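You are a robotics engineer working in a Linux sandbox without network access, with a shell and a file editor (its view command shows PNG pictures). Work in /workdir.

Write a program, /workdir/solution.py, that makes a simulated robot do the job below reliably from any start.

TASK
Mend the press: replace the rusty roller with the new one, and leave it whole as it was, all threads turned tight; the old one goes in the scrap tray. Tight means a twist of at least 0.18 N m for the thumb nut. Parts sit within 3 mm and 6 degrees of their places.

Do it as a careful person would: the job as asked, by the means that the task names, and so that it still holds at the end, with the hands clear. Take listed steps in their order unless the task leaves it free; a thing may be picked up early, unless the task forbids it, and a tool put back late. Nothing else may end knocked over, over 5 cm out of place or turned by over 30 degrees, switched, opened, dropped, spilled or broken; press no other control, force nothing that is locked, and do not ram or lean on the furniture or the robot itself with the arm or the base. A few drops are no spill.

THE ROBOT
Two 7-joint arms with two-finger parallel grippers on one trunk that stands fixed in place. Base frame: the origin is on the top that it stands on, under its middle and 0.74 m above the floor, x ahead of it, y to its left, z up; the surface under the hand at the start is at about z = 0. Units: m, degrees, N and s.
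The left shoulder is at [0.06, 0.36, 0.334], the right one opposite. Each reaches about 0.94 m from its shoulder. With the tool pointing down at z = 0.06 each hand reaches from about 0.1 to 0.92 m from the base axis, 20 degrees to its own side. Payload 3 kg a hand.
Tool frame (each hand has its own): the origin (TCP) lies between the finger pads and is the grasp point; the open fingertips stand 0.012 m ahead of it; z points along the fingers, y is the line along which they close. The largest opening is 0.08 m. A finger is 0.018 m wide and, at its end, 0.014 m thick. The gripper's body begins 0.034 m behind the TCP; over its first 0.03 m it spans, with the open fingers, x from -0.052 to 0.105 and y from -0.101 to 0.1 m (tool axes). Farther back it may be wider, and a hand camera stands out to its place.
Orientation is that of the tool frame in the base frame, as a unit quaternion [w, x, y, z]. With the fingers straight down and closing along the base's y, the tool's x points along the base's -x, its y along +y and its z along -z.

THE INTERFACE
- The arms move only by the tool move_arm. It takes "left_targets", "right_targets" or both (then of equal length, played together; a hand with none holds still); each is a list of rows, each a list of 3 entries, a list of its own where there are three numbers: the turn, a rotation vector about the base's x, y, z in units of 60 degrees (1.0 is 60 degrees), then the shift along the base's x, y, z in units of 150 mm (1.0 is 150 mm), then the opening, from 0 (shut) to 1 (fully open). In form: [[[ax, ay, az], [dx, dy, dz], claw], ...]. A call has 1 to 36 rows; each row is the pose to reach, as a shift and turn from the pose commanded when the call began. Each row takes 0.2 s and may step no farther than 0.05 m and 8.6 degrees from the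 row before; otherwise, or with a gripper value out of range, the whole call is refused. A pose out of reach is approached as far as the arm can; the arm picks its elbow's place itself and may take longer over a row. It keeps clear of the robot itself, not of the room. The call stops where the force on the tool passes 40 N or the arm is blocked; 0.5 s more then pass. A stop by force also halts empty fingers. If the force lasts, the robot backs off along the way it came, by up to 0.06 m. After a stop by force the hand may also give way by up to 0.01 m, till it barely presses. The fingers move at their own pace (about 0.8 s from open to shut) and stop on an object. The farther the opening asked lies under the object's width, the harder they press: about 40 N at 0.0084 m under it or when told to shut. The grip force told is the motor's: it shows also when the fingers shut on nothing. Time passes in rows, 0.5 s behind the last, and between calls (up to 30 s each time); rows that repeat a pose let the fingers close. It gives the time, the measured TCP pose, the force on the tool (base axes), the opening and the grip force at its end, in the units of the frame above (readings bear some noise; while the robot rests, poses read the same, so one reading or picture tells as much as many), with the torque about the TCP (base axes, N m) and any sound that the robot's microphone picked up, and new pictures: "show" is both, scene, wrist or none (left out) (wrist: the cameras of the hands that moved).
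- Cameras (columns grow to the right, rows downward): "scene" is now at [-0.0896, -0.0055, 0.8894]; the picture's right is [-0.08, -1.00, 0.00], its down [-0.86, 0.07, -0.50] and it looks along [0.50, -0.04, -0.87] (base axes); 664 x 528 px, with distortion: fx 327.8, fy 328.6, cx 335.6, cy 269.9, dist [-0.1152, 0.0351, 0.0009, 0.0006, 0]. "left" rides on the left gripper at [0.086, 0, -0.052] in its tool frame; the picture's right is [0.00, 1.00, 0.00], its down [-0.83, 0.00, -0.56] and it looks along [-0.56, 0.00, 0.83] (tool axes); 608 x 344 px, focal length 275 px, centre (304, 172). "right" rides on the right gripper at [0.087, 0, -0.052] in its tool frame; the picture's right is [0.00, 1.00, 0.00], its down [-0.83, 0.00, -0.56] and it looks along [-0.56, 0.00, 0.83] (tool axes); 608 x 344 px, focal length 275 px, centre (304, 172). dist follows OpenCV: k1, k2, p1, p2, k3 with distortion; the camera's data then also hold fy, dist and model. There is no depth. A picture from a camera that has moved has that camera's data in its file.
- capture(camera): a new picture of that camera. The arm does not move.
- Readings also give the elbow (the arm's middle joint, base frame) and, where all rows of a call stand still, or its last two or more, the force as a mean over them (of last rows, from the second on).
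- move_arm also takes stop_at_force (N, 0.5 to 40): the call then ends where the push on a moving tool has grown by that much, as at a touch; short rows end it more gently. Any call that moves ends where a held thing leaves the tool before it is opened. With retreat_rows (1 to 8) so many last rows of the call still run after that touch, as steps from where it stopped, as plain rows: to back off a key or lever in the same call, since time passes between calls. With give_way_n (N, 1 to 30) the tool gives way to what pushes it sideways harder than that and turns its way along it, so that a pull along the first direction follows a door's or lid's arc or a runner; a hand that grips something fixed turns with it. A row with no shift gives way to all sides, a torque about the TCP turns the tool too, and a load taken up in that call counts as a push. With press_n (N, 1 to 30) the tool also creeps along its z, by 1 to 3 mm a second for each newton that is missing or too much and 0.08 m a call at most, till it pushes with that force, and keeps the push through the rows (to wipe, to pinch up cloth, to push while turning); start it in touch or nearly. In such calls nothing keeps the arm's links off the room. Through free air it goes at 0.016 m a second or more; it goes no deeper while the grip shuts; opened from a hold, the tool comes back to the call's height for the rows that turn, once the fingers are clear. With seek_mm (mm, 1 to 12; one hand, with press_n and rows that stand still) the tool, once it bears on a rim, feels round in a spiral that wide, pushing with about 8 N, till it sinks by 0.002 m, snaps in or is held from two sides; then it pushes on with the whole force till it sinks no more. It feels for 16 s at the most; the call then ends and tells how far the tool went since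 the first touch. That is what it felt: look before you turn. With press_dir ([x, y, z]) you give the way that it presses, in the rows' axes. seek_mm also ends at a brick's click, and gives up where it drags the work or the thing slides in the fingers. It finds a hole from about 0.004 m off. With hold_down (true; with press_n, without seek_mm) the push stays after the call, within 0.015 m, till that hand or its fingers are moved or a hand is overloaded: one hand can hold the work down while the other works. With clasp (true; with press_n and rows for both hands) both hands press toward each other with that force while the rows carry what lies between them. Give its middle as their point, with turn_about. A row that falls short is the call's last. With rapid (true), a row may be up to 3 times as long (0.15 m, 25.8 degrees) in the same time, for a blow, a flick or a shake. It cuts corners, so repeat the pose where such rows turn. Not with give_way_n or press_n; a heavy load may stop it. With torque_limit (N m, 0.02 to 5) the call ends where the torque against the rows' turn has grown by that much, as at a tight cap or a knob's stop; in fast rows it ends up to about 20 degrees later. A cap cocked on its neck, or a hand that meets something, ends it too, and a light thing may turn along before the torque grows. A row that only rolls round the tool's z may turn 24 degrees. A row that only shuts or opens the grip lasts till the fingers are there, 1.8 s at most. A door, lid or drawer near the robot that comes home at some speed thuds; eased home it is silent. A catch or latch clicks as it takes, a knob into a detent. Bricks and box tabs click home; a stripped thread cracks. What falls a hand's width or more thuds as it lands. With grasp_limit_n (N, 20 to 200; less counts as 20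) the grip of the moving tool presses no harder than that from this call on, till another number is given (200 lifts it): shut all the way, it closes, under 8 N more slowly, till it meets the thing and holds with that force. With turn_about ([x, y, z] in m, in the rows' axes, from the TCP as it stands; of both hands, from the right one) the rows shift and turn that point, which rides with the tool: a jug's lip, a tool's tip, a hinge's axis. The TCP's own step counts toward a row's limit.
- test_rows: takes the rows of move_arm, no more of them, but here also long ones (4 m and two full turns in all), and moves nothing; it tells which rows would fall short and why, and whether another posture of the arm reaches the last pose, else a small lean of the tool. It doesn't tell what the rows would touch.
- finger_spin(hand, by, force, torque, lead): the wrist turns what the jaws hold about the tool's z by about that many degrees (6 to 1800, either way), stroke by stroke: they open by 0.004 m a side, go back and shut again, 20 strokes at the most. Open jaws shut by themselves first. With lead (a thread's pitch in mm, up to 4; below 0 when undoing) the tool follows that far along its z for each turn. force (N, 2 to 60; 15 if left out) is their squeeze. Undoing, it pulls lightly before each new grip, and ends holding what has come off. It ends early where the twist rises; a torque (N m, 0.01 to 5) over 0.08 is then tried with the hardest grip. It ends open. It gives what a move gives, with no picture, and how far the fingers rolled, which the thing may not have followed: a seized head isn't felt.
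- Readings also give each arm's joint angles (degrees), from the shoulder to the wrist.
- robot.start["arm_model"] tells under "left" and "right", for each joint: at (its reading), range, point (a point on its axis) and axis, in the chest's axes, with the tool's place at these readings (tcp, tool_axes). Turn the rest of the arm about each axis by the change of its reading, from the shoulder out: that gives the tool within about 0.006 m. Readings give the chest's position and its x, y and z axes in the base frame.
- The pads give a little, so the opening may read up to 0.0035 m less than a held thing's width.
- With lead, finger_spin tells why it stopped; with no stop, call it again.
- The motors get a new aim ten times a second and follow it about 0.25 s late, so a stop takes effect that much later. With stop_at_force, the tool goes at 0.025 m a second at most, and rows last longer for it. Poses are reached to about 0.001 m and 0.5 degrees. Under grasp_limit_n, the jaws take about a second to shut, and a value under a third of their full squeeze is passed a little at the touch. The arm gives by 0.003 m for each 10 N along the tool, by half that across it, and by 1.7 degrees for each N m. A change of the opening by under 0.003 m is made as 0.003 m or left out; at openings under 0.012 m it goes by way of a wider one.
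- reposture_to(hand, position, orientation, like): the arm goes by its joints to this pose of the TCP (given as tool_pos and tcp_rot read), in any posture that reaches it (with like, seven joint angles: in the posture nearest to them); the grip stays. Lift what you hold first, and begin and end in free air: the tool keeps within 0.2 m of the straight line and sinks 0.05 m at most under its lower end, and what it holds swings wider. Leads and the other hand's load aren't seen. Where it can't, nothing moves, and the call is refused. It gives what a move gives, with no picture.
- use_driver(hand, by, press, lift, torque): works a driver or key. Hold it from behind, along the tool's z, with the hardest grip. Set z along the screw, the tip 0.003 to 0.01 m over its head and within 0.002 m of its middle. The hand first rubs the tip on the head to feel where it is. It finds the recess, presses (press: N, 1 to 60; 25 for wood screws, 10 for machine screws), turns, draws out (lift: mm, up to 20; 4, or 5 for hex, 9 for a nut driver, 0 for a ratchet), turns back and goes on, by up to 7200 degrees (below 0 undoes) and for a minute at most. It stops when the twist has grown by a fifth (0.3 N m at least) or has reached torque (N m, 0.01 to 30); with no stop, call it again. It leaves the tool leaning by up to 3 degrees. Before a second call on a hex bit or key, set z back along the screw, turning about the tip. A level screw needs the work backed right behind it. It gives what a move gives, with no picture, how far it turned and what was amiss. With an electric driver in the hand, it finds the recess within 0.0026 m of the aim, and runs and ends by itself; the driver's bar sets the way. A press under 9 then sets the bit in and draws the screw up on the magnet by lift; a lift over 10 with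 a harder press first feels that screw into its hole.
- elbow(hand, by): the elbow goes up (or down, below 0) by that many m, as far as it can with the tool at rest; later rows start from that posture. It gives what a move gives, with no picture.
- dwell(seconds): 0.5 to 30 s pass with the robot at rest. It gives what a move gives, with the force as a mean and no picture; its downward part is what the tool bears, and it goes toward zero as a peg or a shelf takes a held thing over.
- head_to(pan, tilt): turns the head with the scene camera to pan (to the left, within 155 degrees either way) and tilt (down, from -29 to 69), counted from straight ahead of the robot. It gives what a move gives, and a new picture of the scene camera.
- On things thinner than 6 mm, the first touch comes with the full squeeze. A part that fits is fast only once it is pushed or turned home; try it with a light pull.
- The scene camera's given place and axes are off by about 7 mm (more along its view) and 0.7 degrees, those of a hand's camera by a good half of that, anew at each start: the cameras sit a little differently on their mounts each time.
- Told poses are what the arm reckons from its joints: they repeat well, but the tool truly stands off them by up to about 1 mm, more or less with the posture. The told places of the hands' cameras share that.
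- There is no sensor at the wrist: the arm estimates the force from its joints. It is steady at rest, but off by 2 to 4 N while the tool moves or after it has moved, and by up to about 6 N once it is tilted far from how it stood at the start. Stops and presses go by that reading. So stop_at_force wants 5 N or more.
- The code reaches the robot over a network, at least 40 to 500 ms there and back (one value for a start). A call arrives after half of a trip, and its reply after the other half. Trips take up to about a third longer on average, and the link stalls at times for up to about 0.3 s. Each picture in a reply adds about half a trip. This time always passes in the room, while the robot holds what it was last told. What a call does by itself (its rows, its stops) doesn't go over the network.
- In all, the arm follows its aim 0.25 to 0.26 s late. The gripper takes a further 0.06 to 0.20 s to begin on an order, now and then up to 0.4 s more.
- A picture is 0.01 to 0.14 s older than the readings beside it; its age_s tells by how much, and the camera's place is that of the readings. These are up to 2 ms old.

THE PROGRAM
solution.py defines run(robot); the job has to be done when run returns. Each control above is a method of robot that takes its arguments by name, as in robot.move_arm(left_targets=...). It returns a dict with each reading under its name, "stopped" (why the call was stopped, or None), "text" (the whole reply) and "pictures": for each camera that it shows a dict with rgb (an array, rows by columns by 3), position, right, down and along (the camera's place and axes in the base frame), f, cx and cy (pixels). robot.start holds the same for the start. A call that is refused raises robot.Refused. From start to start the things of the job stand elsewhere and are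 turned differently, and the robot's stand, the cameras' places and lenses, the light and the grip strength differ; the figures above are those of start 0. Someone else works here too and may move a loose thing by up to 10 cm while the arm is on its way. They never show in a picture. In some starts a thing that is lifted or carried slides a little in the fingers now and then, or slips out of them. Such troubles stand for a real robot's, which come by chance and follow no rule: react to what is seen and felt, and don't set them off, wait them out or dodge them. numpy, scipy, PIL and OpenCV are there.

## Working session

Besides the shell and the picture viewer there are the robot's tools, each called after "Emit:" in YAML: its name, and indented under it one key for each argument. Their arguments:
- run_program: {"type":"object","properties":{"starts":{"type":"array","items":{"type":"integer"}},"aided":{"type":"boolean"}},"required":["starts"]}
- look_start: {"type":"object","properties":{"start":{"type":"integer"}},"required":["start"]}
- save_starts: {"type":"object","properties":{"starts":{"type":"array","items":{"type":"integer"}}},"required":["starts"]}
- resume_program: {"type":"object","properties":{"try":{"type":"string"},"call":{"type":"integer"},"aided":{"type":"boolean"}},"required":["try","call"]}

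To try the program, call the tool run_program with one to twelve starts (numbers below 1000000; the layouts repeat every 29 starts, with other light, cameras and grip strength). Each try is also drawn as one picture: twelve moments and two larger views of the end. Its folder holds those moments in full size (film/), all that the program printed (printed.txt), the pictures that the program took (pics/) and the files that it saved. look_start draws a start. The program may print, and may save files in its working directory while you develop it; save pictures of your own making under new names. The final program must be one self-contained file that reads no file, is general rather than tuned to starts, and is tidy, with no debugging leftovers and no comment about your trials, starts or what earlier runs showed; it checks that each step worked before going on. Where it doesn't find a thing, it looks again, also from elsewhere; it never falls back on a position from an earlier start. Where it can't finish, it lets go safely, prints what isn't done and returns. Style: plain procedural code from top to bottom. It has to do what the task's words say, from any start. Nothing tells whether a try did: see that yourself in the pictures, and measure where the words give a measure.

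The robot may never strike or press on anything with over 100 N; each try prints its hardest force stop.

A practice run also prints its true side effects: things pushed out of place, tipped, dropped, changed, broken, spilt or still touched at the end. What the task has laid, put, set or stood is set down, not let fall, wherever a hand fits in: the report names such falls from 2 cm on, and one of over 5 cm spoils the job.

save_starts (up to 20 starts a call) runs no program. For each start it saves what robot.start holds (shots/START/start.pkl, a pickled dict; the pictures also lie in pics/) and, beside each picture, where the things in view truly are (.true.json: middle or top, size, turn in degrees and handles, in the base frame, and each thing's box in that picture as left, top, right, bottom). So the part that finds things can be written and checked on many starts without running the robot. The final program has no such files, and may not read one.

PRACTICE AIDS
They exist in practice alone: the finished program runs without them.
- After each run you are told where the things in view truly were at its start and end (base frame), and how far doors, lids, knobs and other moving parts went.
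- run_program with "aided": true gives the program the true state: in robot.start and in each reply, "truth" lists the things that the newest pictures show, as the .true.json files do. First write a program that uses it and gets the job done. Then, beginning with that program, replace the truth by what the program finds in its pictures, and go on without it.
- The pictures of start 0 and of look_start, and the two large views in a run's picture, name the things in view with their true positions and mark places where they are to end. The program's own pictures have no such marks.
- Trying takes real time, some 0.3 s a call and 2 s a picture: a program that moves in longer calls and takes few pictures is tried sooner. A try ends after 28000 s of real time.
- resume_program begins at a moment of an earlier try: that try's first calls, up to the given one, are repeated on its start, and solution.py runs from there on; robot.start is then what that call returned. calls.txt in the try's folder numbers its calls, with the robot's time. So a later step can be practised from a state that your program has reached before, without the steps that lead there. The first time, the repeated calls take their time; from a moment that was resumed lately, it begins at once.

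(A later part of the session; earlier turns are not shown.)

View /workdir/v/m.png

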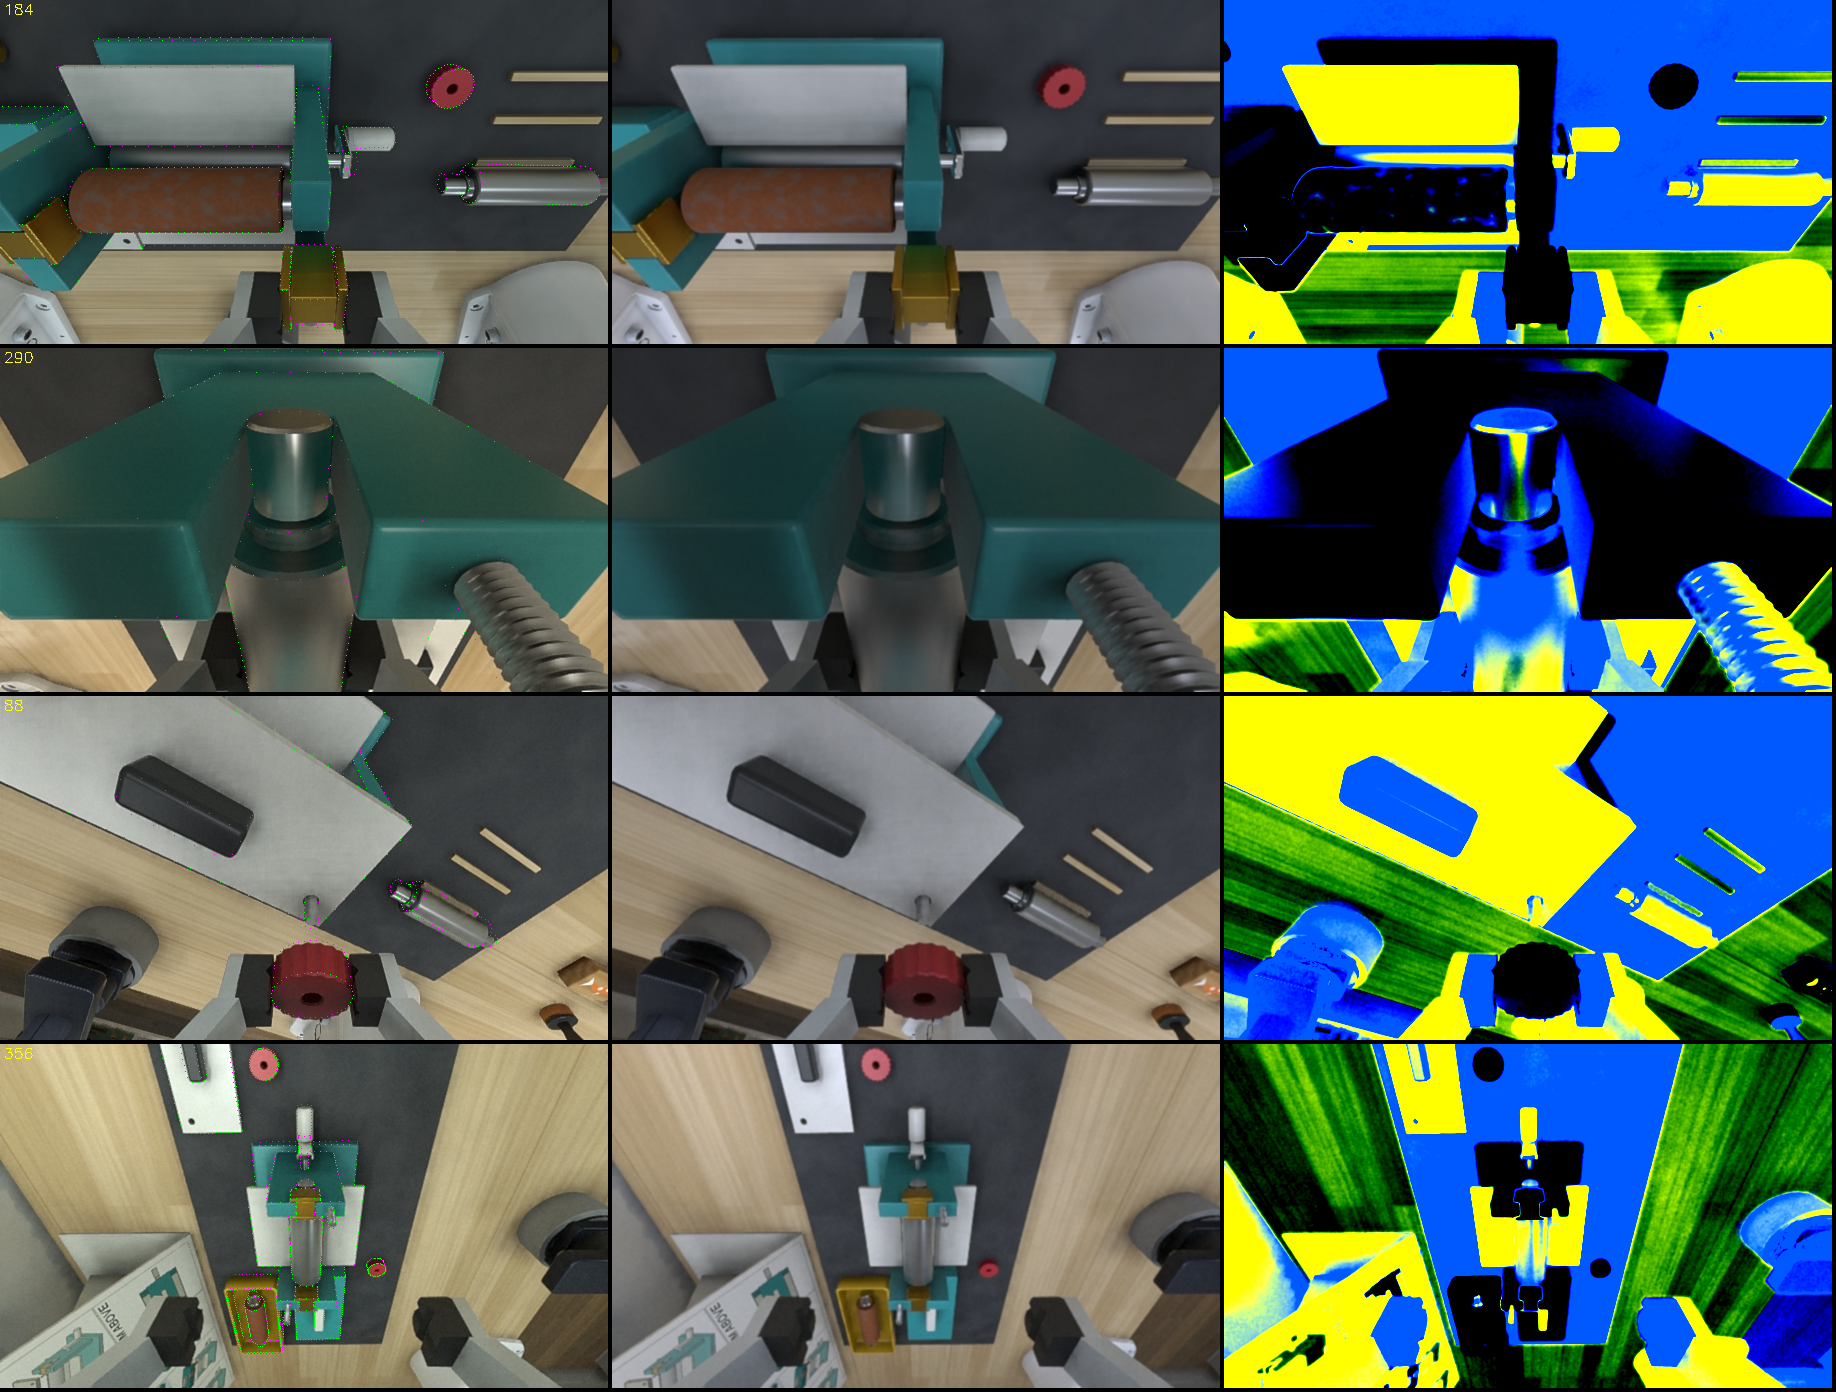

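```bash
cd /workdir && ls && ls dev && wc -l src/*.py && cat src/a_head.py
```

```text
dev
pics
runs
shots
solution.py
src
start0
v
build.py
c1.out
c1.pkl
c2.out
c2.pkl
calib.pkl
drop.py
e1.py
e10.py
e11.py
e12.py
e13.py
e14.py
e15.py
e2.py
e3.py
e4.py
e5.py
e6.py
e7.py
e8.py
e9.py
edit1.py
final_v29.py
g1.py
g2.py
g3.py
geo.py
lib0.py
mont.py
mont2.py
mounts.pkl
off.py
p.pkl
p2.pkl
p3.pkl
runs.pkl
src_old
src_v17
src_v19
src_v21
src_v24
src_v26
src_v27
src_v29
src_v31
stat_find.py
t1.py
t2.py
t3.py
t4.py
t5.py
t6.py
t7.py
t_44.py
t_bal.py
t_balc.py
t_block.py
t_c.py
t_cal.py
t_cal2.py
t_cast.py
t_cast2.py
t_cast3.py
t_cast4.py
t_cast5.py
t_collect.py
t_d.py
t_f.py
t_f2.py
t_f3.py
t_f4.py
t_f5.py
t_first.py
t_hold.py
t_hold2.py
t_hold3.py
t_holds.py
t_lost.py
t_map.py
t_map2.py
t_mem.py
t_nut.py
t_one.py
t_prof.py
t_rule.py
t_same.py
t_wall.py
t_wall2.py
t_x.py
trace.py
view.py
wp.py
x0.py
  335 src/a_head.py
  366 src/b_vision.py
  217 src/c_motion.py
  195 src/d_look.py
  458 src/e_task.py
 1571 total
"""Mend the die press: take it apart, change the roller, and put it together again.

Every thing is modelled by boxes and rods. The hand cameras find a thing by its colours and fit
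its edges; the arms take it, carry it, feel it into its seat and look whether it sits there.
Lengths are in metres and angles in radians, except where a name or a comment says otherwise.
"""
from contextlib import suppress
from itertools import product
from types import SimpleNamespace

import cv2
import numpy as np
from scipy.spatial import ConvexHull
from scipy.spatial.transform import Rotation

MM, DEG = 0.001, np.pi / 180
X, Y, Z = np.eye(3)
TEAL, RED, YELLOW, RUST, WHITE, STEEL, BLACK, WOOD, OTHER = range(9)
SIDES = {'right': -1, 'left': 1}
MAT = 9 * MM        # thickness of the mat on the table
CELL = 4 * MM       # grid of the table's map
HOVER = 0.06        # height from which a thing is looked at before it is taken
GAPE = 15 * MM      # by how much the fingers open wider than a thing that they go round
TIGHT = 0.3         # N m
BACKSWING = 75 * DEG  # how far from its middle the wrist begins a stroke on a thumb nut

# Tints are 100 times the logarithms of red over green and of blue over green, in white light.
MAT_TINT, WOOD_TINT = np.array([-3, 4]), np.array([11, -18])
MAT_LIGHT = 60      # brightness of the mat in a balanced picture

# By how much three shifts and three turns may be off.
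FLAT = np.array([4 * MM, 4 * MM, 0, 0, 0, 4 * DEG])
FREE = np.array([4 * MM] * 3 + [6 * DEG] * 3)
HELD = np.array([1.5 * MM, 0.5 * MM, 3 * MM, 0.5 * DEG, 3 * DEG, 0.5 * DEG])
SHIFTED = np.array([5 * MM] * 3 + [0] * 3)

inv, norm = np.linalg.inv, np.linalg.norm
job = SimpleNamespace()


class Setback(Exception):
    """A step did not work, but it can be begun again."""


class NoView(Setback):
    """The hand's camera cannot be brought to a place."""


class GiveUp(Exception):
    """The job cannot be finished."""


# ---------------------------------------------------------------- geometry

def pose(place=(0, 0, 0), turn=(0, 0, 0)):
    """The 4 x 4 matrix (or stack of them) for a place and a rotation vector."""
    place, turn = np.broadcast_arrays(np.array(place, float), np.array(turn, float))
    out = np.zeros(place.shape[:-1] + (4, 4))
    out[..., :3, :3] = Rotation.from_rotvec(turn.copy()).as_matrix()
    out[..., :3, 3], out[..., 3, 3] = place, 1
    return out


def nudged(start, shift=(0, 0, 0), turn=(0, 0, 0)):
    """A pose shifted, and turned about its own origin, in base axes."""
    out = pose(turn=turn) @ start
    out[..., :3, 3] = start[..., :3, 3] + shift
    return out


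def aim(place, yaw=0.0, pitch=0.0):
    """A tool pose with the fingers down, leaning about the line of the jaws and turned about the vertical."""
    return pose(place, yaw * Z) @ pose(turn=np.multiply.outer(np.pi + pitch, Y))


def apply(frame, points):
    """Points carried by a pose, or by each of a stack of poses."""
    return points @ frame[..., :3, :3].swapaxes(-1, -2) + (frame[:, None, :3, 3] if frame.ndim > 2 else frame[:3, 3])


def between(first, second):
    """The shift and the rotation vector that lead from one pose to another."""
    turn = Rotation.from_matrix(second[:3, :3] @ first[:3, :3].T).as_rotvec()
    return second[:3, 3] - first[:3, 3], turn


def batches(stack, size=300):
    """Slices by which a long stack is worked through in little memory."""
    return [slice(k, k + size) for k in range(0, max(len(stack), 1), size)]


def joined(results):
    """Several results, each a row of arrays, as one row of longer arrays."""
    return [np.concatenate(column) for column in zip(*results)]


def box(colour, x, y, z):
    """A solid from three ranges in millimetres."""
    low, high = np.array([x, y, z], float).T * MM
    return colour, (low + high) / 2, abs(high - low) / 2, None


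def rod(colour, axis, middle, radius, half_length):
    """A cylinder along one of the axes, in millimetres."""
    half = np.where(np.arange(3) == axis, half_length, radius) * MM
    return colour, np.array(middle) * MM, half, axis


def within(solids, points, margin=0.0):
    """Which of the points lie inside the solids, grown by the margin."""
    found = np.zeros(len(points), bool)
    for _, middle, half, axis in solids:
        off = points - middle
        inside = (abs(off) < half + margin).all(1)
        if axis is not None:
            inside &= norm(np.delete(off, axis, 1), axis=1) < half[axis - 1] + margin
        found |= inside
    return found


def cast(things, origins, rays, shrink=0.0):
    """How far along each ray the first solid lies, and its colour."""
    origins, rays = np.broadcast_arrays(origins, rays)
    depth, colours = np.full(len(rays), np.inf), np.full(len(rays), OTHER)
    lengths = norm(rays, axis=1)
    for thing in things:
        aside = norm(np.cross(apply(thing.pose, thing.middle) - origins, rays), axis=1)
        near = np.flatnonzero(aside < thing.radius * lengths)
        start, ray = apply(inv(thing.pose), origins[near]), rays[near] @ thing.pose[:3, :3] + 1e-12
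        for colour, middle, half, axis in thing.solids:
            half, off = half - shrink, start - middle
            one, two = (-half - off) / ray, (half - off) / ray
            enter, leave = np.minimum(one, two).max(1), np.maximum(one, two).min(1)
            if axis is not None:
                off, flat = np.delete(off, axis, 1), np.delete(ray, axis, 1)
                a, b = (flat * flat).sum(1), (off * flat).sum(1)
                root = b * b - a * ((off * off).sum(1) - half[axis - 1] ** 2)
                enter = np.maximum(enter, (-b - np.sqrt(abs(root))) / a)
                leave = np.where(root > 0, np.minimum(leave, (-b + np.sqrt(abs(root))) / a), -1)
            hit = (leave > enter) & (enter > 0) & (enter < depth[near])
            depth[near[hit]], colours[near[hit]] = enter[hit], colour
    return depth, colours


def spread(half, spacing):
    """Evenly spaced values between -half and half, as a column."""
    count = max(2, int(2 * half / spacing))
    return ((np.arange(count) + 0.5) * 2 / count - 1)[:, None] * half


def creases(solids, spacing):
    """Points on the sharp edges of joined solids, and the edges' directions there."""
    axes, rows = np.eye(3), []
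    for _, middle, half, axis in solids:
        for k in range(3) if axis is None else [axis]:
            u, v, w = axes[k - 2], axes[k - 1], axes[k]
            for a in (-1, 1):
                if axis is None:
                    run = middle + spread(0.9 * half[k], spacing) * w
                    rows += [np.broadcast_arrays(run + (a * u + b * v) * half, w, a * u, b * v)
                             for b in (-1, 1)]
                else:
                    angle = spread(np.pi, min(0.8, spacing / half[k - 1]))
                    out = np.cos(angle) * u + np.sin(angle) * v
                    rows += [np.broadcast_arrays(middle + (out + a * w) * half, np.cross(w, out), out, a * w)]
    points, along, one, two = joined(rows)
    beyond, left, right = (within(solids, points + 0.2 * MM * way) for way in (one + two, one - two, two - one))
    sharp = np.where(beyond, left != right, left == right)
    return points[sharp], along[sharp]


def skin(thing, spacing):
    """Points on a thing as seen from its six sides, the side that each faces, and its colour."""
    rows = []
    for k in range(3):
        first, second = (spread(thing.half[k - i], spacing) * np.eye(3)[k - i] for i in (1, 2))
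        sheet = (first[:, None] + second).reshape(-1, 3) + thing.middle
        for side in (np.eye(3)[k], -np.eye(3)[k]):
            depth, colours = cast([thing], sheet + side, -side)
            hit = depth < np.inf
            rows.append((sheet[hit] + (1 - depth[hit, None]) * side, np.tile(side, (hit.sum(), 1)), colours[hit]))
    columns = joined(rows)
    order = np.random.default_rng(0).permutation(len(columns[0]))
    return [column[order] for column in columns]


def shape(solids, at=np.eye(4)):
    """Solids with a pose and their bounds."""
    low = np.min([middle - half for _, middle, half, _ in solids], 0)
    high = np.max([middle + half for _, middle, half, _ in solids], 0)
    return SimpleNamespace(solids=solids, pose=at, middle=(low + high) / 2, half=(high - low) / 2,
                           radius=norm(high - low) / 2)


def model(name, solids, round_about=None, **traits):
    """A thing that can be looked for. Its pose is None while it is unseen or sits on the press.

    round_about is the axis of a round thing; twins are the turns after which it looks the same.
    """
    thing = shape(solids, None)
    thing.name, thing.round_about, thing.lost, thing.seated = name, round_about, False, False
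    thing.creases = creases(solids, 1.2 * MM + thing.radius / 25)
    thing.skin = skin(shape(solids), thing.radius / 8)
    thing.twins = pose(turn=[0 * Z, np.pi * Z])
    if round_about is not None:
        spins = pose(turn=np.arange(360)[:, None] * DEG * np.eye(3)[round_about])
        thing.twins = (thing.twins[:, None] @ spins).reshape(-1, 4, 4)
    vars(thing).update({'faces': 1, **traits})
    return thing


def centre(thing):
    return apply(thing.pose, thing.middle)


def lowest(thing, place):
    """The height of a thing's lowest point at a pose, or at each of a stack of poses."""
    return apply(place, thing.creases[0])[..., 2].min(-1)


def upright(thing, place):
    """The cosine of a thing's lean at a pose, or at each of a stack of poses. A roller may lie rolled."""
    return np.hypot(place[..., 2, 0], place[..., 2, 2]) if thing.round_about == 1 else place[..., 2, 2]


def nearest(thing, place, like):
    """Of the poses in which a thing looks the same as at place, the one that is turned most like another."""
    options = place @ thing.twins
    return options[np.einsum('nij,ij->n', options[:, :3, :3], like[:3, :3]).argmax()]


def apart(thing, first, second):
    """By how much two poses of a thing differ at its far ends."""
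    shift, turn = between(first, nearest(thing, second, first))
    return norm(shift) + thing.radius * norm(turn)


# ---------------------------------------------------------------- the things of the job

def part(name, solids, seat, grip, rim, entry=0, faces=6, seated=True, **traits):
    """A removable part, in millimetres and degrees.

    seat: its place on the press. grip: for work on the press, the height on it where the fingers close,
    the hand's turn there and its width between them. rim: how far over its seat it can first touch the
    press on its way down. entry: how far over its seat it comes to rest unscrewed. faces: on how many
    sides it can lie.
    """
    height, jaws, width = np.array(grip) * (MM, DEG, MM)
    return model(name, solids, seat=pose(np.array(seat) * MM), grip=aim(height * Z, jaws), width=width,
                 rim=rim * MM, entry=entry * MM, faces=faces, seated=seated, **traits)


def roller(name, colour, seated):
    solids = [rod(colour, 1, (0, 0, 0), 15.9, 46.5), rod(STEEL, 1, (0, 0, 0), 10, 52.3),
              rod(STEEL, 1, (0, 0, 0), 7.3, 68.8)]
    return part(name, solids, (0, 0, 93), (4.7, 90, 32), 40, faces=1, seated=seated, round_about=1)


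def press_model():
    """The press with the parts that sit on it."""
    solids = [box(TEAL, (-60, 60), (-74.5, 74.5), (0, 11.5)), rod(STEEL, 1, (0, 0, 56), 15.7, 50),
              rod(STEEL, 1, (0, -76, 56), 4, 9), box(STEEL, (-6, 6), (-89, -84), (20, 62)),
              rod(WHITE, 1, (0, -105, 26), 7, 14)]
    for s in (-1, 1):
        solids += [box(TEAL, (-32, 32), (53 * s, 67 * s), (11.5, 85.5)),
                   box(TEAL, (8, 32), (53 * s, 67 * s), (85.5, 122)),
                   box(TEAL, (-32, -8), (53 * s, 67 * s), (85.5, 122)),
                   box(WHITE, (18 * s, 58 * s), (-53, 53), (68, 71)),
                   rod(STEEL, 2, (20 * s, 60 * s, 133), 3, 11)]
    solids += [(colour, middle + thing.seat[:3, 3], half, axis)
               for thing in job.parts if thing.seated for colour, middle, half, axis in thing.solids]
    return model('press', solids)


def make_things():
    cover = [box(TEAL, (-37.5, 37.5), (-77.5, 77.5), (29, 32)), box(WHITE, (-7, 7), (-27.5, 27.5), (32, 50))]
    cover += [box(TEAL, (34.5 * s, 37.5 * s), (-77.5, 77.5), (0, 32)) for s in (-1, 1)]
    cover += [box(TEAL, (-37.5, 37.5), (74.5 * s, 77.5 * s), (0, 32)) for s in (-1, 1)]
    plate = [box(WHITE, (-32, 32), (-72, 72), (0, 8)), box(BLACK, (-6.5, 6.5), (-18.5, 18.5), (8, 26))]
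    nut = [rod(RED, 2, (0, 0, 10), 13.15, 6), rod(STEEL, 2, (0, 0, 2), 7, 2)]
    block = [box(YELLOW, (-7.5, 7.5), (-7.5, 7.5), (0, 22))]
    block += [box(YELLOW, (-12, 12), (7.5 * s, 10.3 * s), (5.5, 22)) for s in (-1, 1)]
    tray = [box(YELLOW, (-40, 40), (-90, 90), (0, 4))]
    tray += [box(YELLOW, (37 * s, 40 * s), (-90, 90), (4, 28)) for s in (-1, 1)]
    tray += [box(YELLOW, (-37, 37), (87 * s, 90 * s), (4, 28)) for s in (-1, 1)]
    job.cover = part('cover', cover, (0, 0, 122), (46, 90, 14), 25)
    job.plate = part('top plate', plate, (0, 0, 122.5), (21.5, 90, 14), 22)
    job.nuts = [part(f'{side} thumb nut', nut, (20 * s, 60 * s, 130), (16, 90, 27), 14, entry=6, round_about=2)
                for side, s in SIDES.items()]
    job.blocks = [part(f'{side} bearing block', block, (0, 60 * s, 100), (23, 0, 21), 23) for side, s in SIDES.items()]
    job.old, job.new = roller('rusty roller', RUST, True), roller('new roller', STEEL, False)
    job.parts = [job.cover, job.plate, *job.nuts, *job.blocks, job.old, job.new]
    job.press, job.tray = press_model(), model('scrap tray', tray)
    straight = (abs(job.tray.creases[0][:, :2]) < job.tray.half[:2] - 9 * MM).any(1)
    job.tray.creases = [column[straight] for column in job.tray.creases]


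def set_seated(thing, seated):
    """Makes a part a piece of the press, or a thing of its own again."""
    thing.seated, thing.pose = seated, None if seated else job.press.pose @ thing.seat
    vars(job.press).update(vars(press_model()), pose=job.press.pose)


def known(*besides):
    """The loose things whose places are known."""
    return [thing for thing in [job.press, job.tray, *job.parts]
            if thing.pose is not None and not any(thing is other for other in besides)]


def fingers(tool, gap):
    """The two fingers, as far as they can hide something from the hand's camera."""
    g = gap / 2 / MM
    pads = [box(BLACK, (-11, 11), (g * s, (g + 16) * s), (-40, 13)) for s in (-1, 1)]
    links = [box(WHITE, (-12, 12), ((g + 8) * s, (g + 40) * s), (-50, -4)) for s in (-1, 1)]
    return shape(pads + links, tool)


def pads_model():
    """The rubber pads on the wide open fingers, with their sharp outer edges."""
    pads = model('pads', [box(BLACK, x, (42 * s, y * s), (-5.3, 9.9))
                          for x, y in (((-8.75, 8.75), 48.75), ((7, 8.75), 49.65)) for s in (-1, 1)])
    points, along = creases(pads.solids, 0.7 * MM)
    outer = abs(points[:, 1]) > 43 * MM
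    pads.creases = points[outer], along[outer]
    return pads


def hand_points(gap):
    """Points on the fingers, the gripper's body, its camera and the wrist, for an opening or for each of many."""
    body = [np.mgrid[-52:40:9j, -101:101:18j, -100:-34:2j], np.mgrid[40:108:7j, -30:30:6j, -75:-34:2j],
            np.mgrid[-55:55:3j, -55:55:3j, -160:-100:3j], np.mgrid[-100:100:6j, -100:100:6j, -270:-160:3j]]
    finger = [np.mgrid[-9:9:4j, 0:14:3j, -10:12:2j], np.mgrid[-10:10:4j, 0:26:4j, -34:-10:2j]]
    body, finger = (np.hstack([grid.reshape(3, -1) for grid in grids]).T * MM for grids in (body, finger))
    sides = np.repeat([0, 0.5, -0.5], [len(body), len(finger), len(finger)])
    return np.vstack([body, finger, finger * (1, -1, 1)]) + np.multiply.outer(gap, sides[:, None] * Y)
```

```bash
cd /workdir && cat src/b_vision.py
```

```text
# ---------------------------------------------------------------- seeing

def ramp(values, zero, one):
    return np.clip((values - zero) / (one - zero), 0, 1)


def smooth(picture):
    return cv2.GaussianBlur(picture['rgb'].astype(np.float32), (0, 0), 0.7)


def balance(pictures):
    """Factors for red, green and blue that undo a camera's cast and brightness, from the mat and the table."""
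    pixels = np.vstack([smooth(picture) for picture in pictures]).reshape(-1, 3) + 1
    tints = 100 * np.log(pixels[:, ::2] / pixels[:, 1:2])
    counts = cv2.GaussianBlur(np.histogram2d(*tints.T, 161, [(-80.5, 80.5)] * 2)[0], (0, 0), 3)
    both = np.roll(counts, -MAT_TINT, (0, 1)) * np.roll(counts, -WOOD_TINT, (0, 1))
    red, blue = shade = np.array(np.unravel_index(both.argmax(), both.shape)) - 80
    factors = np.exp(np.array([-red, 0, -blue]) / 100)
    mat, wood = ((pixels * factors).max(1)[norm(tints - shade - tint, axis=1) < 10] for tint in (MAT_TINT, WOOD_TINT))
    return np.float32(factors * MAT_LIGHT / np.median(np.r_[mat[mat < 0.6 * np.median(wood)], MAT_LIGHT]))


def colour_maps(image):
    """For each pixel and colour, from 0 to 1, how well they match. Light counts from that of the mat."""
    light = image.max(2)
    dull = (light - image.min(2) < 0.19 * light) & (light < 1.6 * MAT_LIGHT)
    mat = np.clip(np.median(np.r_[light[dull], MAT_LIGHT]), 0.6 * MAT_LIGHT, 1.4 * MAT_LIGHT)
    hue, strength, light = cv2.split(cv2.cvtColor(np.float32(image / mat), cv2.COLOR_RGB2HSV))
    teal, red, yellow, rust, wood = (ramp(abs((hue - middle + 180) % 360 - 180), width + 4, width - 4)
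                                     for middle, width in ((178, 26), (355, 13), (42, 15), (18, 11), (38, 18)))
    return np.dstack([teal * ramp(strength, 0.25, 0.4), red * ramp(strength, 0.35, 0.5),
                      yellow * ramp(strength, 0.5, 0.62), rust * ramp(strength, 0.25, 0.4),
                      ramp(strength, 0.24, 0.16) * ramp(light, 1.2, 1.6),
                      ramp(strength, 0.3, 0.18) * (0.35 + 0.65 * ramp(light, 1.15, 1.5)),
                      ramp(strength, 0.45, 0.3) * ramp(light, 1.75, 1.35),
                      wood * ramp(strength, 0.18, 0.26) * ramp(light, 1.1, 1.5), np.zeros_like(hue)])


def make_view(picture, tool, near):
    """A picture of the hand's camera, with the tool's pose and the shapes that ride with the hand."""
    image = smooth(picture) * job.gains[job.hand]
    return SimpleNamespace(picture=picture, image=image, colours=colour_maps(image), tool=tool, near=near,
                           hand=job.hand, f=picture['f'], centre=np.array([picture['cx'], picture['cy']]) - 0.5,
                           size=np.array(image.shape[1::-1]))


def camera(view):
    return view.tool @ job.mounts[view.hand]


def others_in(view, thing=None):
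    """All that is known to be in a picture besides a thing."""
    return known(thing, job.held) + [other for other in view.near if not thing or other.solids is not thing.solids]


def project(view, points):
    """The pixels of points, their depths, and which of them lie in the picture."""
    local = apply(inv(camera(view)), points)
    pixels = local[..., :2] / np.maximum(local[..., 2:], MM) * view.f + view.centre
    return pixels, local[..., 2], ((pixels > 2) & (pixels < view.size - 3)).all(-1)


def sight(view, pixels):
    """The camera's place, and the rays through pixels, one unit deep."""
    eye = camera(view)
    return eye[:3, 3], np.c_[(pixels - view.centre) / view.f, np.ones(len(pixels))] @ eye[:3, :3].T


def sample(image, pixels):
    """Interpolated values at a two-dimensional array of pixels."""
    pixels = pixels.astype(np.float32)
    return cv2.remap(image, pixels[..., 0], pixels[..., 1], cv2.INTER_LINEAR, borderMode=cv2.BORDER_REPLICATE)


def unhidden(view, points, scene):
    eye = camera(view)[:3, 3]
    return project(view, points)[2] & (cast(scene, eye, points - eye, 0.3 * MM)[0] > 1)


def outline(thing, eye):
    """Points on a thing's sharp edges and on the flanks of its rods, and the edges' directions."""
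    rows, eye = [thing.creases], apply(inv(thing.pose), eye)
    for _, middle, half, axis in thing.solids:
        if axis is not None:
            along = np.eye(3)[axis]
            toward = (eye - middle) * (1 - along)
            lean = min(1, half[axis - 1] / norm(toward))
            for side in (-1, 1):
                out = (lean * toward + side * np.sqrt(1 - lean ** 2) * np.cross(along, toward)) / norm(toward)
                points = middle + out * half + spread(0.9 * half[axis], 3 * MM) * along
                points = points[~within(thing.solids, points + 0.2 * MM * out)]
                rows.append((points, np.tile(along, (len(points), 1))))
    points, along = joined(rows)
    return apply(thing.pose, points), along @ thing.pose[:3, :3].T


def find_edges(view, thing, reach):
    """Looks for each visible edge point of a thing within reach pixels of where it should be."""
    scene = others_in(view, thing) + [thing]
    points, along = outline(thing, camera(view)[:3, 3])
    seen = unhidden(view, points, scene)
    if seen.sum() < 4:
        return None
    points, pixels = points[seen], project(view, points[seen])[0]
    run = project(view, points + 0.1 * MM * along[seen])[0] - pixels
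    run /= norm(run, axis=1)[:, None] + 1e-12
    across = run[:, ::-1] * (1, -1)
    steps = np.arange(-reach - 2, reach + 2.1, 0.5)
    lines = pixels[:, None] + steps[:, None] * across[:, None]
    profile = np.mean([sample(view.image, lines + k * run[:, None]) for k in (-1.5, 0, 1.5)], 0)
    slope = norm(profile[:, 5:-3] - profile[:, 3:-5], axis=2)
    contrast = slope / (profile[:, 4:-4].mean(2) + 30)
    index = np.arange(len(points))
    maps = view.colours[tuple(np.clip(lines.round().astype(int), 0, view.size - 1).T[::-1])].transpose(1, 0, 2)
    before, after = (cast(scene, *sight(view, pixels + k * across))[1] for k in (-1.5, 1.5))
    fitting = 1.0
    for part_of_line, own, facing in ((maps[:, :-8], before, after), (maps[:, 8:], after, before)):
        fitting = fitting * np.where(own[:, None] == OTHER, 1 - part_of_line[index, :, facing],
                                     part_of_line[index, :, own])
    merit = contrast / (contrast + 0.1) * (0.4 + 0.6 * fitting)
    peaks = (slope[:, 1:-1] >= slope[:, :-2]) * (slope[:, 1:-1] > slope[:, 2:])
    best = (merit[:, 1:-1] * peaks * np.exp(-(steps[5:-5] / reach) ** 2)).argmax(1) + 1
    low, peak, high = (slope[index, best + k] for k in (-1, 0, 1))
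    offset = steps[best + 4] + 0.25 * np.clip((low - high) / np.minimum(low - 2 * peak + high, -1e-6), -1, 1)
    weight = peaks.any(1) * ramp(contrast[index, best], 0.025, 0.1) * (0.4 + 0.6 * fitting[index, best])
    return SimpleNamespace(points=points, pixels=pixels, across=across, merit=merit, offset=offset,
                           weight=weight, border=before != after)


def vote(views, thing, slack, axes):
    """Moves a thing to that of many poses nearby where its edges meet those in the pictures best."""
    start = thing.pose
    for scale, reach in ((1.2, 30), (0.4, 14), (0.15, 8)):
        poses, votes, count = scatter(thing.pose, slack * scale, 1500, axes), 0, 1
        for view in views:
            edges = find_edges(view, thing, reach)
            if edges is not None:
                own = apply(inv(thing.pose), edges.points)
                pixels = project(view, apply(poses, own))[0]
                steps = (((pixels - edges.pixels) * edges.across).sum(2) + reach) * 2
                merit = cv2.blur(edges.merit, (reach // 4 * 2 - 1, 1))
                votes += merit[np.arange(len(own)), np.clip(steps.round().astype(int), 0, 4 * reach)].sum(1)
                count += len(own)
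        turns = Rotation.from_matrix(poses[:, :3, :3] @ start[:3, :3].T).as_rotvec()
        strain = np.c_[(poses[:, :3, 3] - start[:3, 3]) @ axes, turns @ axes] / (slack + 1e-6)
        thing.pose = poses[np.argmax(votes / count - 0.008 * (strain ** 2).sum(1))]


def fit(views, thing, slack, axes=np.eye(3), mount_slack=0.0, reaches=(4, 3, 2)):
    """Moves a thing, and with mount_slack turns the camera about the tool centre, till the edges agree.

    slack tells by how much each of three shifts and three turns, in the given axes, may be off.
    """
    slack, total = np.r_[slack, [mount_slack] * 3], np.zeros(9)
    for reach in reaches:
        rows, offsets, weights = [np.zeros((0, 9))], [[]], [[]]
        for view in views:
            eye, edges = camera(view), find_edges(view, thing, reach)
            if edges is not None:
                local = apply(inv(eye), edges.points)
                pull = np.c_[edges.across, -(edges.across * local[:, :2]).sum(1) / local[:, 2]] * view.f / local[:, 2:]
                push = pull @ eye[:3, :3].T
                rows.append(slack * np.c_[push @ axes, np.cross(edges.points - thing.pose[:3, 3], push) @ axes,
                                          np.cross(view.tool[:3, 3] - edges.points, push) @ view.tool[:3, :3]])
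                offsets.append(edges.offset), weights.append(edges.weight)
        rows, offsets, weights = np.vstack(rows), np.concatenate(offsets), np.concatenate(weights)
        step = np.zeros(9)
        for width in np.geomspace(reach, reach / 4, 8):
            weighted = rows.T * weights / (1 + ((offsets - rows @ step) / width) ** 2)
            step = np.linalg.solve(weighted @ rows + np.eye(9), weighted @ offsets - total)
        total += step
        shift, turn, swivel = (step * slack).reshape(3, 3)
        thing.pose = nudged(thing.pose, axes @ shift, axes @ turn)
        job.mounts[job.hand] = pose(turn=swivel) @ job.mounts[job.hand]


def agreement(views, thing):
    """From 0 to 1, how well the pictures show the thing where it is thought to be."""
    points, sides, colours = apply(thing.pose, thing.skin[0]), *thing.skin[1:]
    if any(within(other.solids, apply(inv(other.pose), points), -2 * MM).mean() > 0.1 for other in known(thing)):
        return 0
    if lowest(thing, thing.pose) < on_map(job.floor, points).min() - 5 * MM:
        return 0
    sums = np.full(5, 1e-9)
    for view in views:
        area = np.maximum(0, ((camera(view)[:3, 3] - points) * (sides @ thing.pose[:3, :3].T)).sum(1))
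        seen = unhidden(view, points, others_in(view, thing) + [thing])
        column, row = project(view, points[seen])[0].round().astype(int).T
        sums[:3] += area.sum(), area[seen].sum(), area[seen] @ view.colours[row, column, colours[seen]]
        edges = find_edges(view, thing, 3)
        if edges is not None:
            count = np.where(edges.border, 1, 0.3)
            sums[3:] += count.sum(), count @ (ramp(edges.weight, 0, 0.6) * ramp(abs(edges.offset), 1.8, 0.8))
    whole, visible, coloured, expected, found = sums
    return ramp(visible / whole, 0.03, 0.12) * ramp(coloured / visible, 0.2, 0.75) * found / expected


def evidence(view, thing):
    """Per pixel and colour, how much better the thing explains it than what else is known there."""
    pixels = np.dstack(np.meshgrid(*(np.arange(0, n, 2) for n in view.size)))
    depth, behind = cast(others_in(view, thing), *sight(view, pixels.reshape(-1, 2)))
    maps = view.colours[::2, ::2]
    behind = behind.reshape(maps.shape[:2] + (1,))
    explained = np.take_along_axis(maps, behind, 2)
    width = int(thing.radius * view.f / camera(view)[2, 3]) + 6
    around = cv2.blur(maps * (behind == OTHER), (width, width))
    return maps - np.maximum(explained, 0.3 + 0.5 * around), depth.reshape(maps.shape[:2])


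def rate(thing, poses, views, proofs, count):
    """How much of the pictures each of many poses of a thing would explain."""
    points, sides, colours = (column[:count] for column in thing.skin)
    sides = sides * ((sides @ thing.skin[1].T > 0).sum(1) / (sides @ sides.T > 0).sum(1))[:, None]
    scores = np.zeros(len(poses))
    for view, (gain, depth) in zip(views, proofs):
        for some in batches(poses, 1000):
            local = (inv(camera(view)) @ poses[some]).astype(np.float32)
            x, y, z = (local[:, :3, :3] @ points.T.astype(np.float32) + local[:, :3, 3:]).transpose(1, 0, 2)
            z = np.maximum(z, MM)
            eye = -np.einsum('nji,nj->ni', local[:, :3, :3], local[:, :3, 3])
            area = np.maximum(0, eye @ sides.T - (points * sides).sum(1)) / norm(eye, axis=1)[:, None]
            column, row = (((w / z * view.f + c) / 2).round().astype(int) for w, c in zip((x, y), view.centre))
            seen = (column >= 0) & (column < depth.shape[1]) & (row >= 0) & (row < depth.shape[0])
            column, row = column * seen, row * seen
            scores[some] += (area * seen * (z < depth[row, column] + 3 * MM) * gain[row, column, colours]).sum(1)
    return scores


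def settle(views, thing, slack, axes=np.eye(3)):
    """Refines a pose that is nearly right, and gives its agreement."""
    vote(views, thing, slack, axes)
    fit(views, thing, slack, axes)
    return agreement(views, thing)


def afloat(thing, place):
    """How far over the table, or over a known thing, a thing would be at a pose."""
    points = apply(place, np.vstack([thing.creases[0], thing.skin[0]]))
    drops = cast(known(thing), points + 3 * MM * Z, -Z)[0] - 3 * MM
    return np.minimum(drops, points[:, 2] - on_map(job.floor, points)).min()


def search(views, thing, guesses, slack, tries=5, hunches=()):
    """Refines a thing's pose, hunches, and the most telling of many guesses. Keeps the best, gives its agreement."""
    proofs = [evidence(view, thing) for view in views]
    scores, found = rate(thing, guesses, views, proofs, 90), []
    for thing.pose in [thing.pose, *hunches]:
        if thing.pose is not None:
            found.append((settle(views, thing, slack), 1.1, thing.pose))
    for _ in range(tries):
        first = thing.pose = guesses[scores.argmax()]
        for scale in (1.5, 1, 0.5):
            near = scatter(thing.pose, FLAT * scale, 150)
            thing.pose = near[rate(thing, near, views, proofs, 400).argmax()]
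        found.append((settle(views, thing, slack), 1.0, thing.pose))
        distance = norm(guesses[:, :3, 3] - first[:3, 3], axis=1) / thing.radius
        scores[distance < 2] *= 0.8
        scores[(distance < 0.5) & (np.einsum('nij,ij->n', guesses[:, :3, :3], first[:3, :3]) > 2.7)] = -np.inf
    qualities, favour, poses = map(np.array, zip(*found))
    favour *= 1 - 0.3 * ramp(np.abs([afloat(thing, place) for place in poses]), 1.5 * MM, 4 * MM)
    scores = rate(thing, poses, views, proofs, 400).clip(1e-6)
    best = np.argmax(qualities ** 2 * favour * scores.clip(scores.max() / 2) ** 0.7)
    thing.pose = poses[best]
    return qualities[best]


def scatter(start, slack, count, axes=np.eye(3)):
    """A pose, followed by random ones around it."""
    moves = job.random.normal(size=(count, 6)) * slack
    moves[0] = 0
    return nudged(start, moves[:, :3] @ axes.T, moves[:, 3:] @ axes.T)


def lying(thing, place, reach, count, askew=0.0):
    """Random poses near a place, of a thing that rests on the mat or on something: on a face, or askew."""
    rests = pose(turn=np.array([0 * X, 2 * X, X, -X, Y, -Y]) * 90 * DEG)
    face = job.random.integers(thing.faces, size=count) * job.random.integers(2, size=count)
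    leans = job.random.normal(size=(count, 3)) * (X + Y) * 25 * DEG * (job.random.random((count, 1)) < askew)
    poses = pose(turn=leans) @ pose(turn=job.random.uniform(-np.pi, np.pi, (count, 1)) * Z) @ rests[face]
    middles = np.c_[place[:2] + job.random.uniform(-reach, reach, (count, 2)), np.ones(count)]
    ground, below = on_map(job.floor, middles), 1 - cast(known(thing), middles, -Z)[0]
    middles[:, 2] = np.where(job.random.random(count) < 0.7, np.maximum(below, ground), ground)
    poses[:, :3, 3] = middles + (abs(poses[:, 2, :3]) @ thing.half)[:, None] * Z - poses[:, :3, :3] @ thing.middle
    return poses[on_map(job.clutter, middles) < ground + 0.06]


def rolled(thing, level):
    """The poses of a thing rolled onto each of its sides and laid down there: level, or at its present lean."""
    rolls = pose(turn=[roll.as_rotvec() for roll in Rotation.create_group('O') if roll.apply(X).sum() > 0])
    middle = thing.pose @ pose(thing.middle)
    upward = middle[:3, abs(middle[2, :3]).argmax()]
    poses = nudged(middle, turn=level * upward[2] * np.cross(upward, Z)) @ rolls @ pose(-thing.middle)
    return np.array([nudged(place, -afloat(thing, place) * Z) for place in poses])


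# ---------------------------------------------------------------- the map of the table

def blank_map():
    job.cells = np.mgrid[-0.2:1.0:CELL, -0.9:0.9:CELL, 0:1][..., 0].transpose(1, 2, 0)
    job.bare, job.open, job.mat = np.zeros((3, *job.cells.shape[:2]), bool)
    job.floor = job.clutter = np.full(job.cells.shape[:2], MAT)


def on_map(layer, points):
    index = ((points[..., :2] - job.cells[0, 0, :2]) / CELL).round().astype(int)
    index = np.clip(index, 0, np.array(layer.shape) - 1)
    return layer[index[..., 0], index[..., 1]]


def depth_in(region):
    """For each cell of a region, how far it lies from the region's edge."""
    return cv2.distanceTransform(np.uint8(region), cv2.DIST_L2, 5) * CELL


def round_press(region):
    """The piece of a region that hangs together with the press's place."""
    _, labels = cv2.connectedComponents(np.uint8(region))
    return labels == on_map(labels, centre(job.press))


def map_table(views):
    """Notes where the pictures show bare mat or table.

    Whatever covers the rest may be steep and tall. Behind the press it may be a board that leans back,
    and beyond the table's far edge there may be a wall.
    """
    ground = job.press.pose[2, 3]
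    points = job.cells.reshape(-1, 3) + ground * Z
    for view in views:
        seen = np.flatnonzero(unhidden(view, points, others_in(view)))
        column, row = project(view, points[seen])[0].round().astype(int).T
        job.bare.flat[seen] = view.colours[row, column, BLACK] > 0.7
        job.open.flat[seen] |= view.colours[row, column, WOOD] > 0.6
    taken = tops(job.held) > -np.inf
    if not job.mat.any():
        patch = cv2.findNonZero(np.uint8(round_press(depth_in(job.bare | taken) > 2 * CELL)))
        corners = np.int32(cv2.boxPoints(cv2.minAreaRect(patch)).round())
        job.mat = depth_in(cv2.fillConvexPoly(np.ones(taken.shape, np.uint8), corners, 0)) <= 2 * CELL
        job.floor = np.where(job.mat, ground, ground - MAT)
    job.bare &= job.mat
    table = round_press(depth_in(~(job.mat | job.open | taken)) <= CELL)
    job.open &= table
    ahead = job.cells[..., 0]
    behind = ahead - np.maximum.accumulate(np.where(table | (ahead < centre(job.press)[0]), ahead, -1))
    job.clutter = job.floor + np.minimum(2 * np.maximum(depth_in(~table), behind), 0.26)
    job.clutter[ahead > np.percentile(ahead[table], 99) - 0.01] = 2


def tops(*besides):
    """For each cell, the height of the known thing that stands there."""
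    return 1 - cast(known(*besides), job.cells.reshape(-1, 3) + Z, -Z)[0].reshape(job.cells.shape[:2])


def skyline(thing, daring=0):
    """For each cell, the height of what stands there besides a thing. With daring, unknown things count as lower."""
    clutter = np.where(job.clutter < 1, job.floor + (job.clutter - job.floor) / 2 ** daring, job.clutter)
    return np.maximum(tops(thing), clutter)


def clash(tools, gap, heights):
    """For each of a stack of tool poses, how deep the hand would reach into what stands on the table."""
    gaps = np.broadcast_to(gap, len(tools))
    hands = (apply(tools[some], hand_points(gaps[some])) for some in batches(tools))
    return np.concatenate([(on_map(heights, points) - points[..., 2]).max(1) for points in hands])
```

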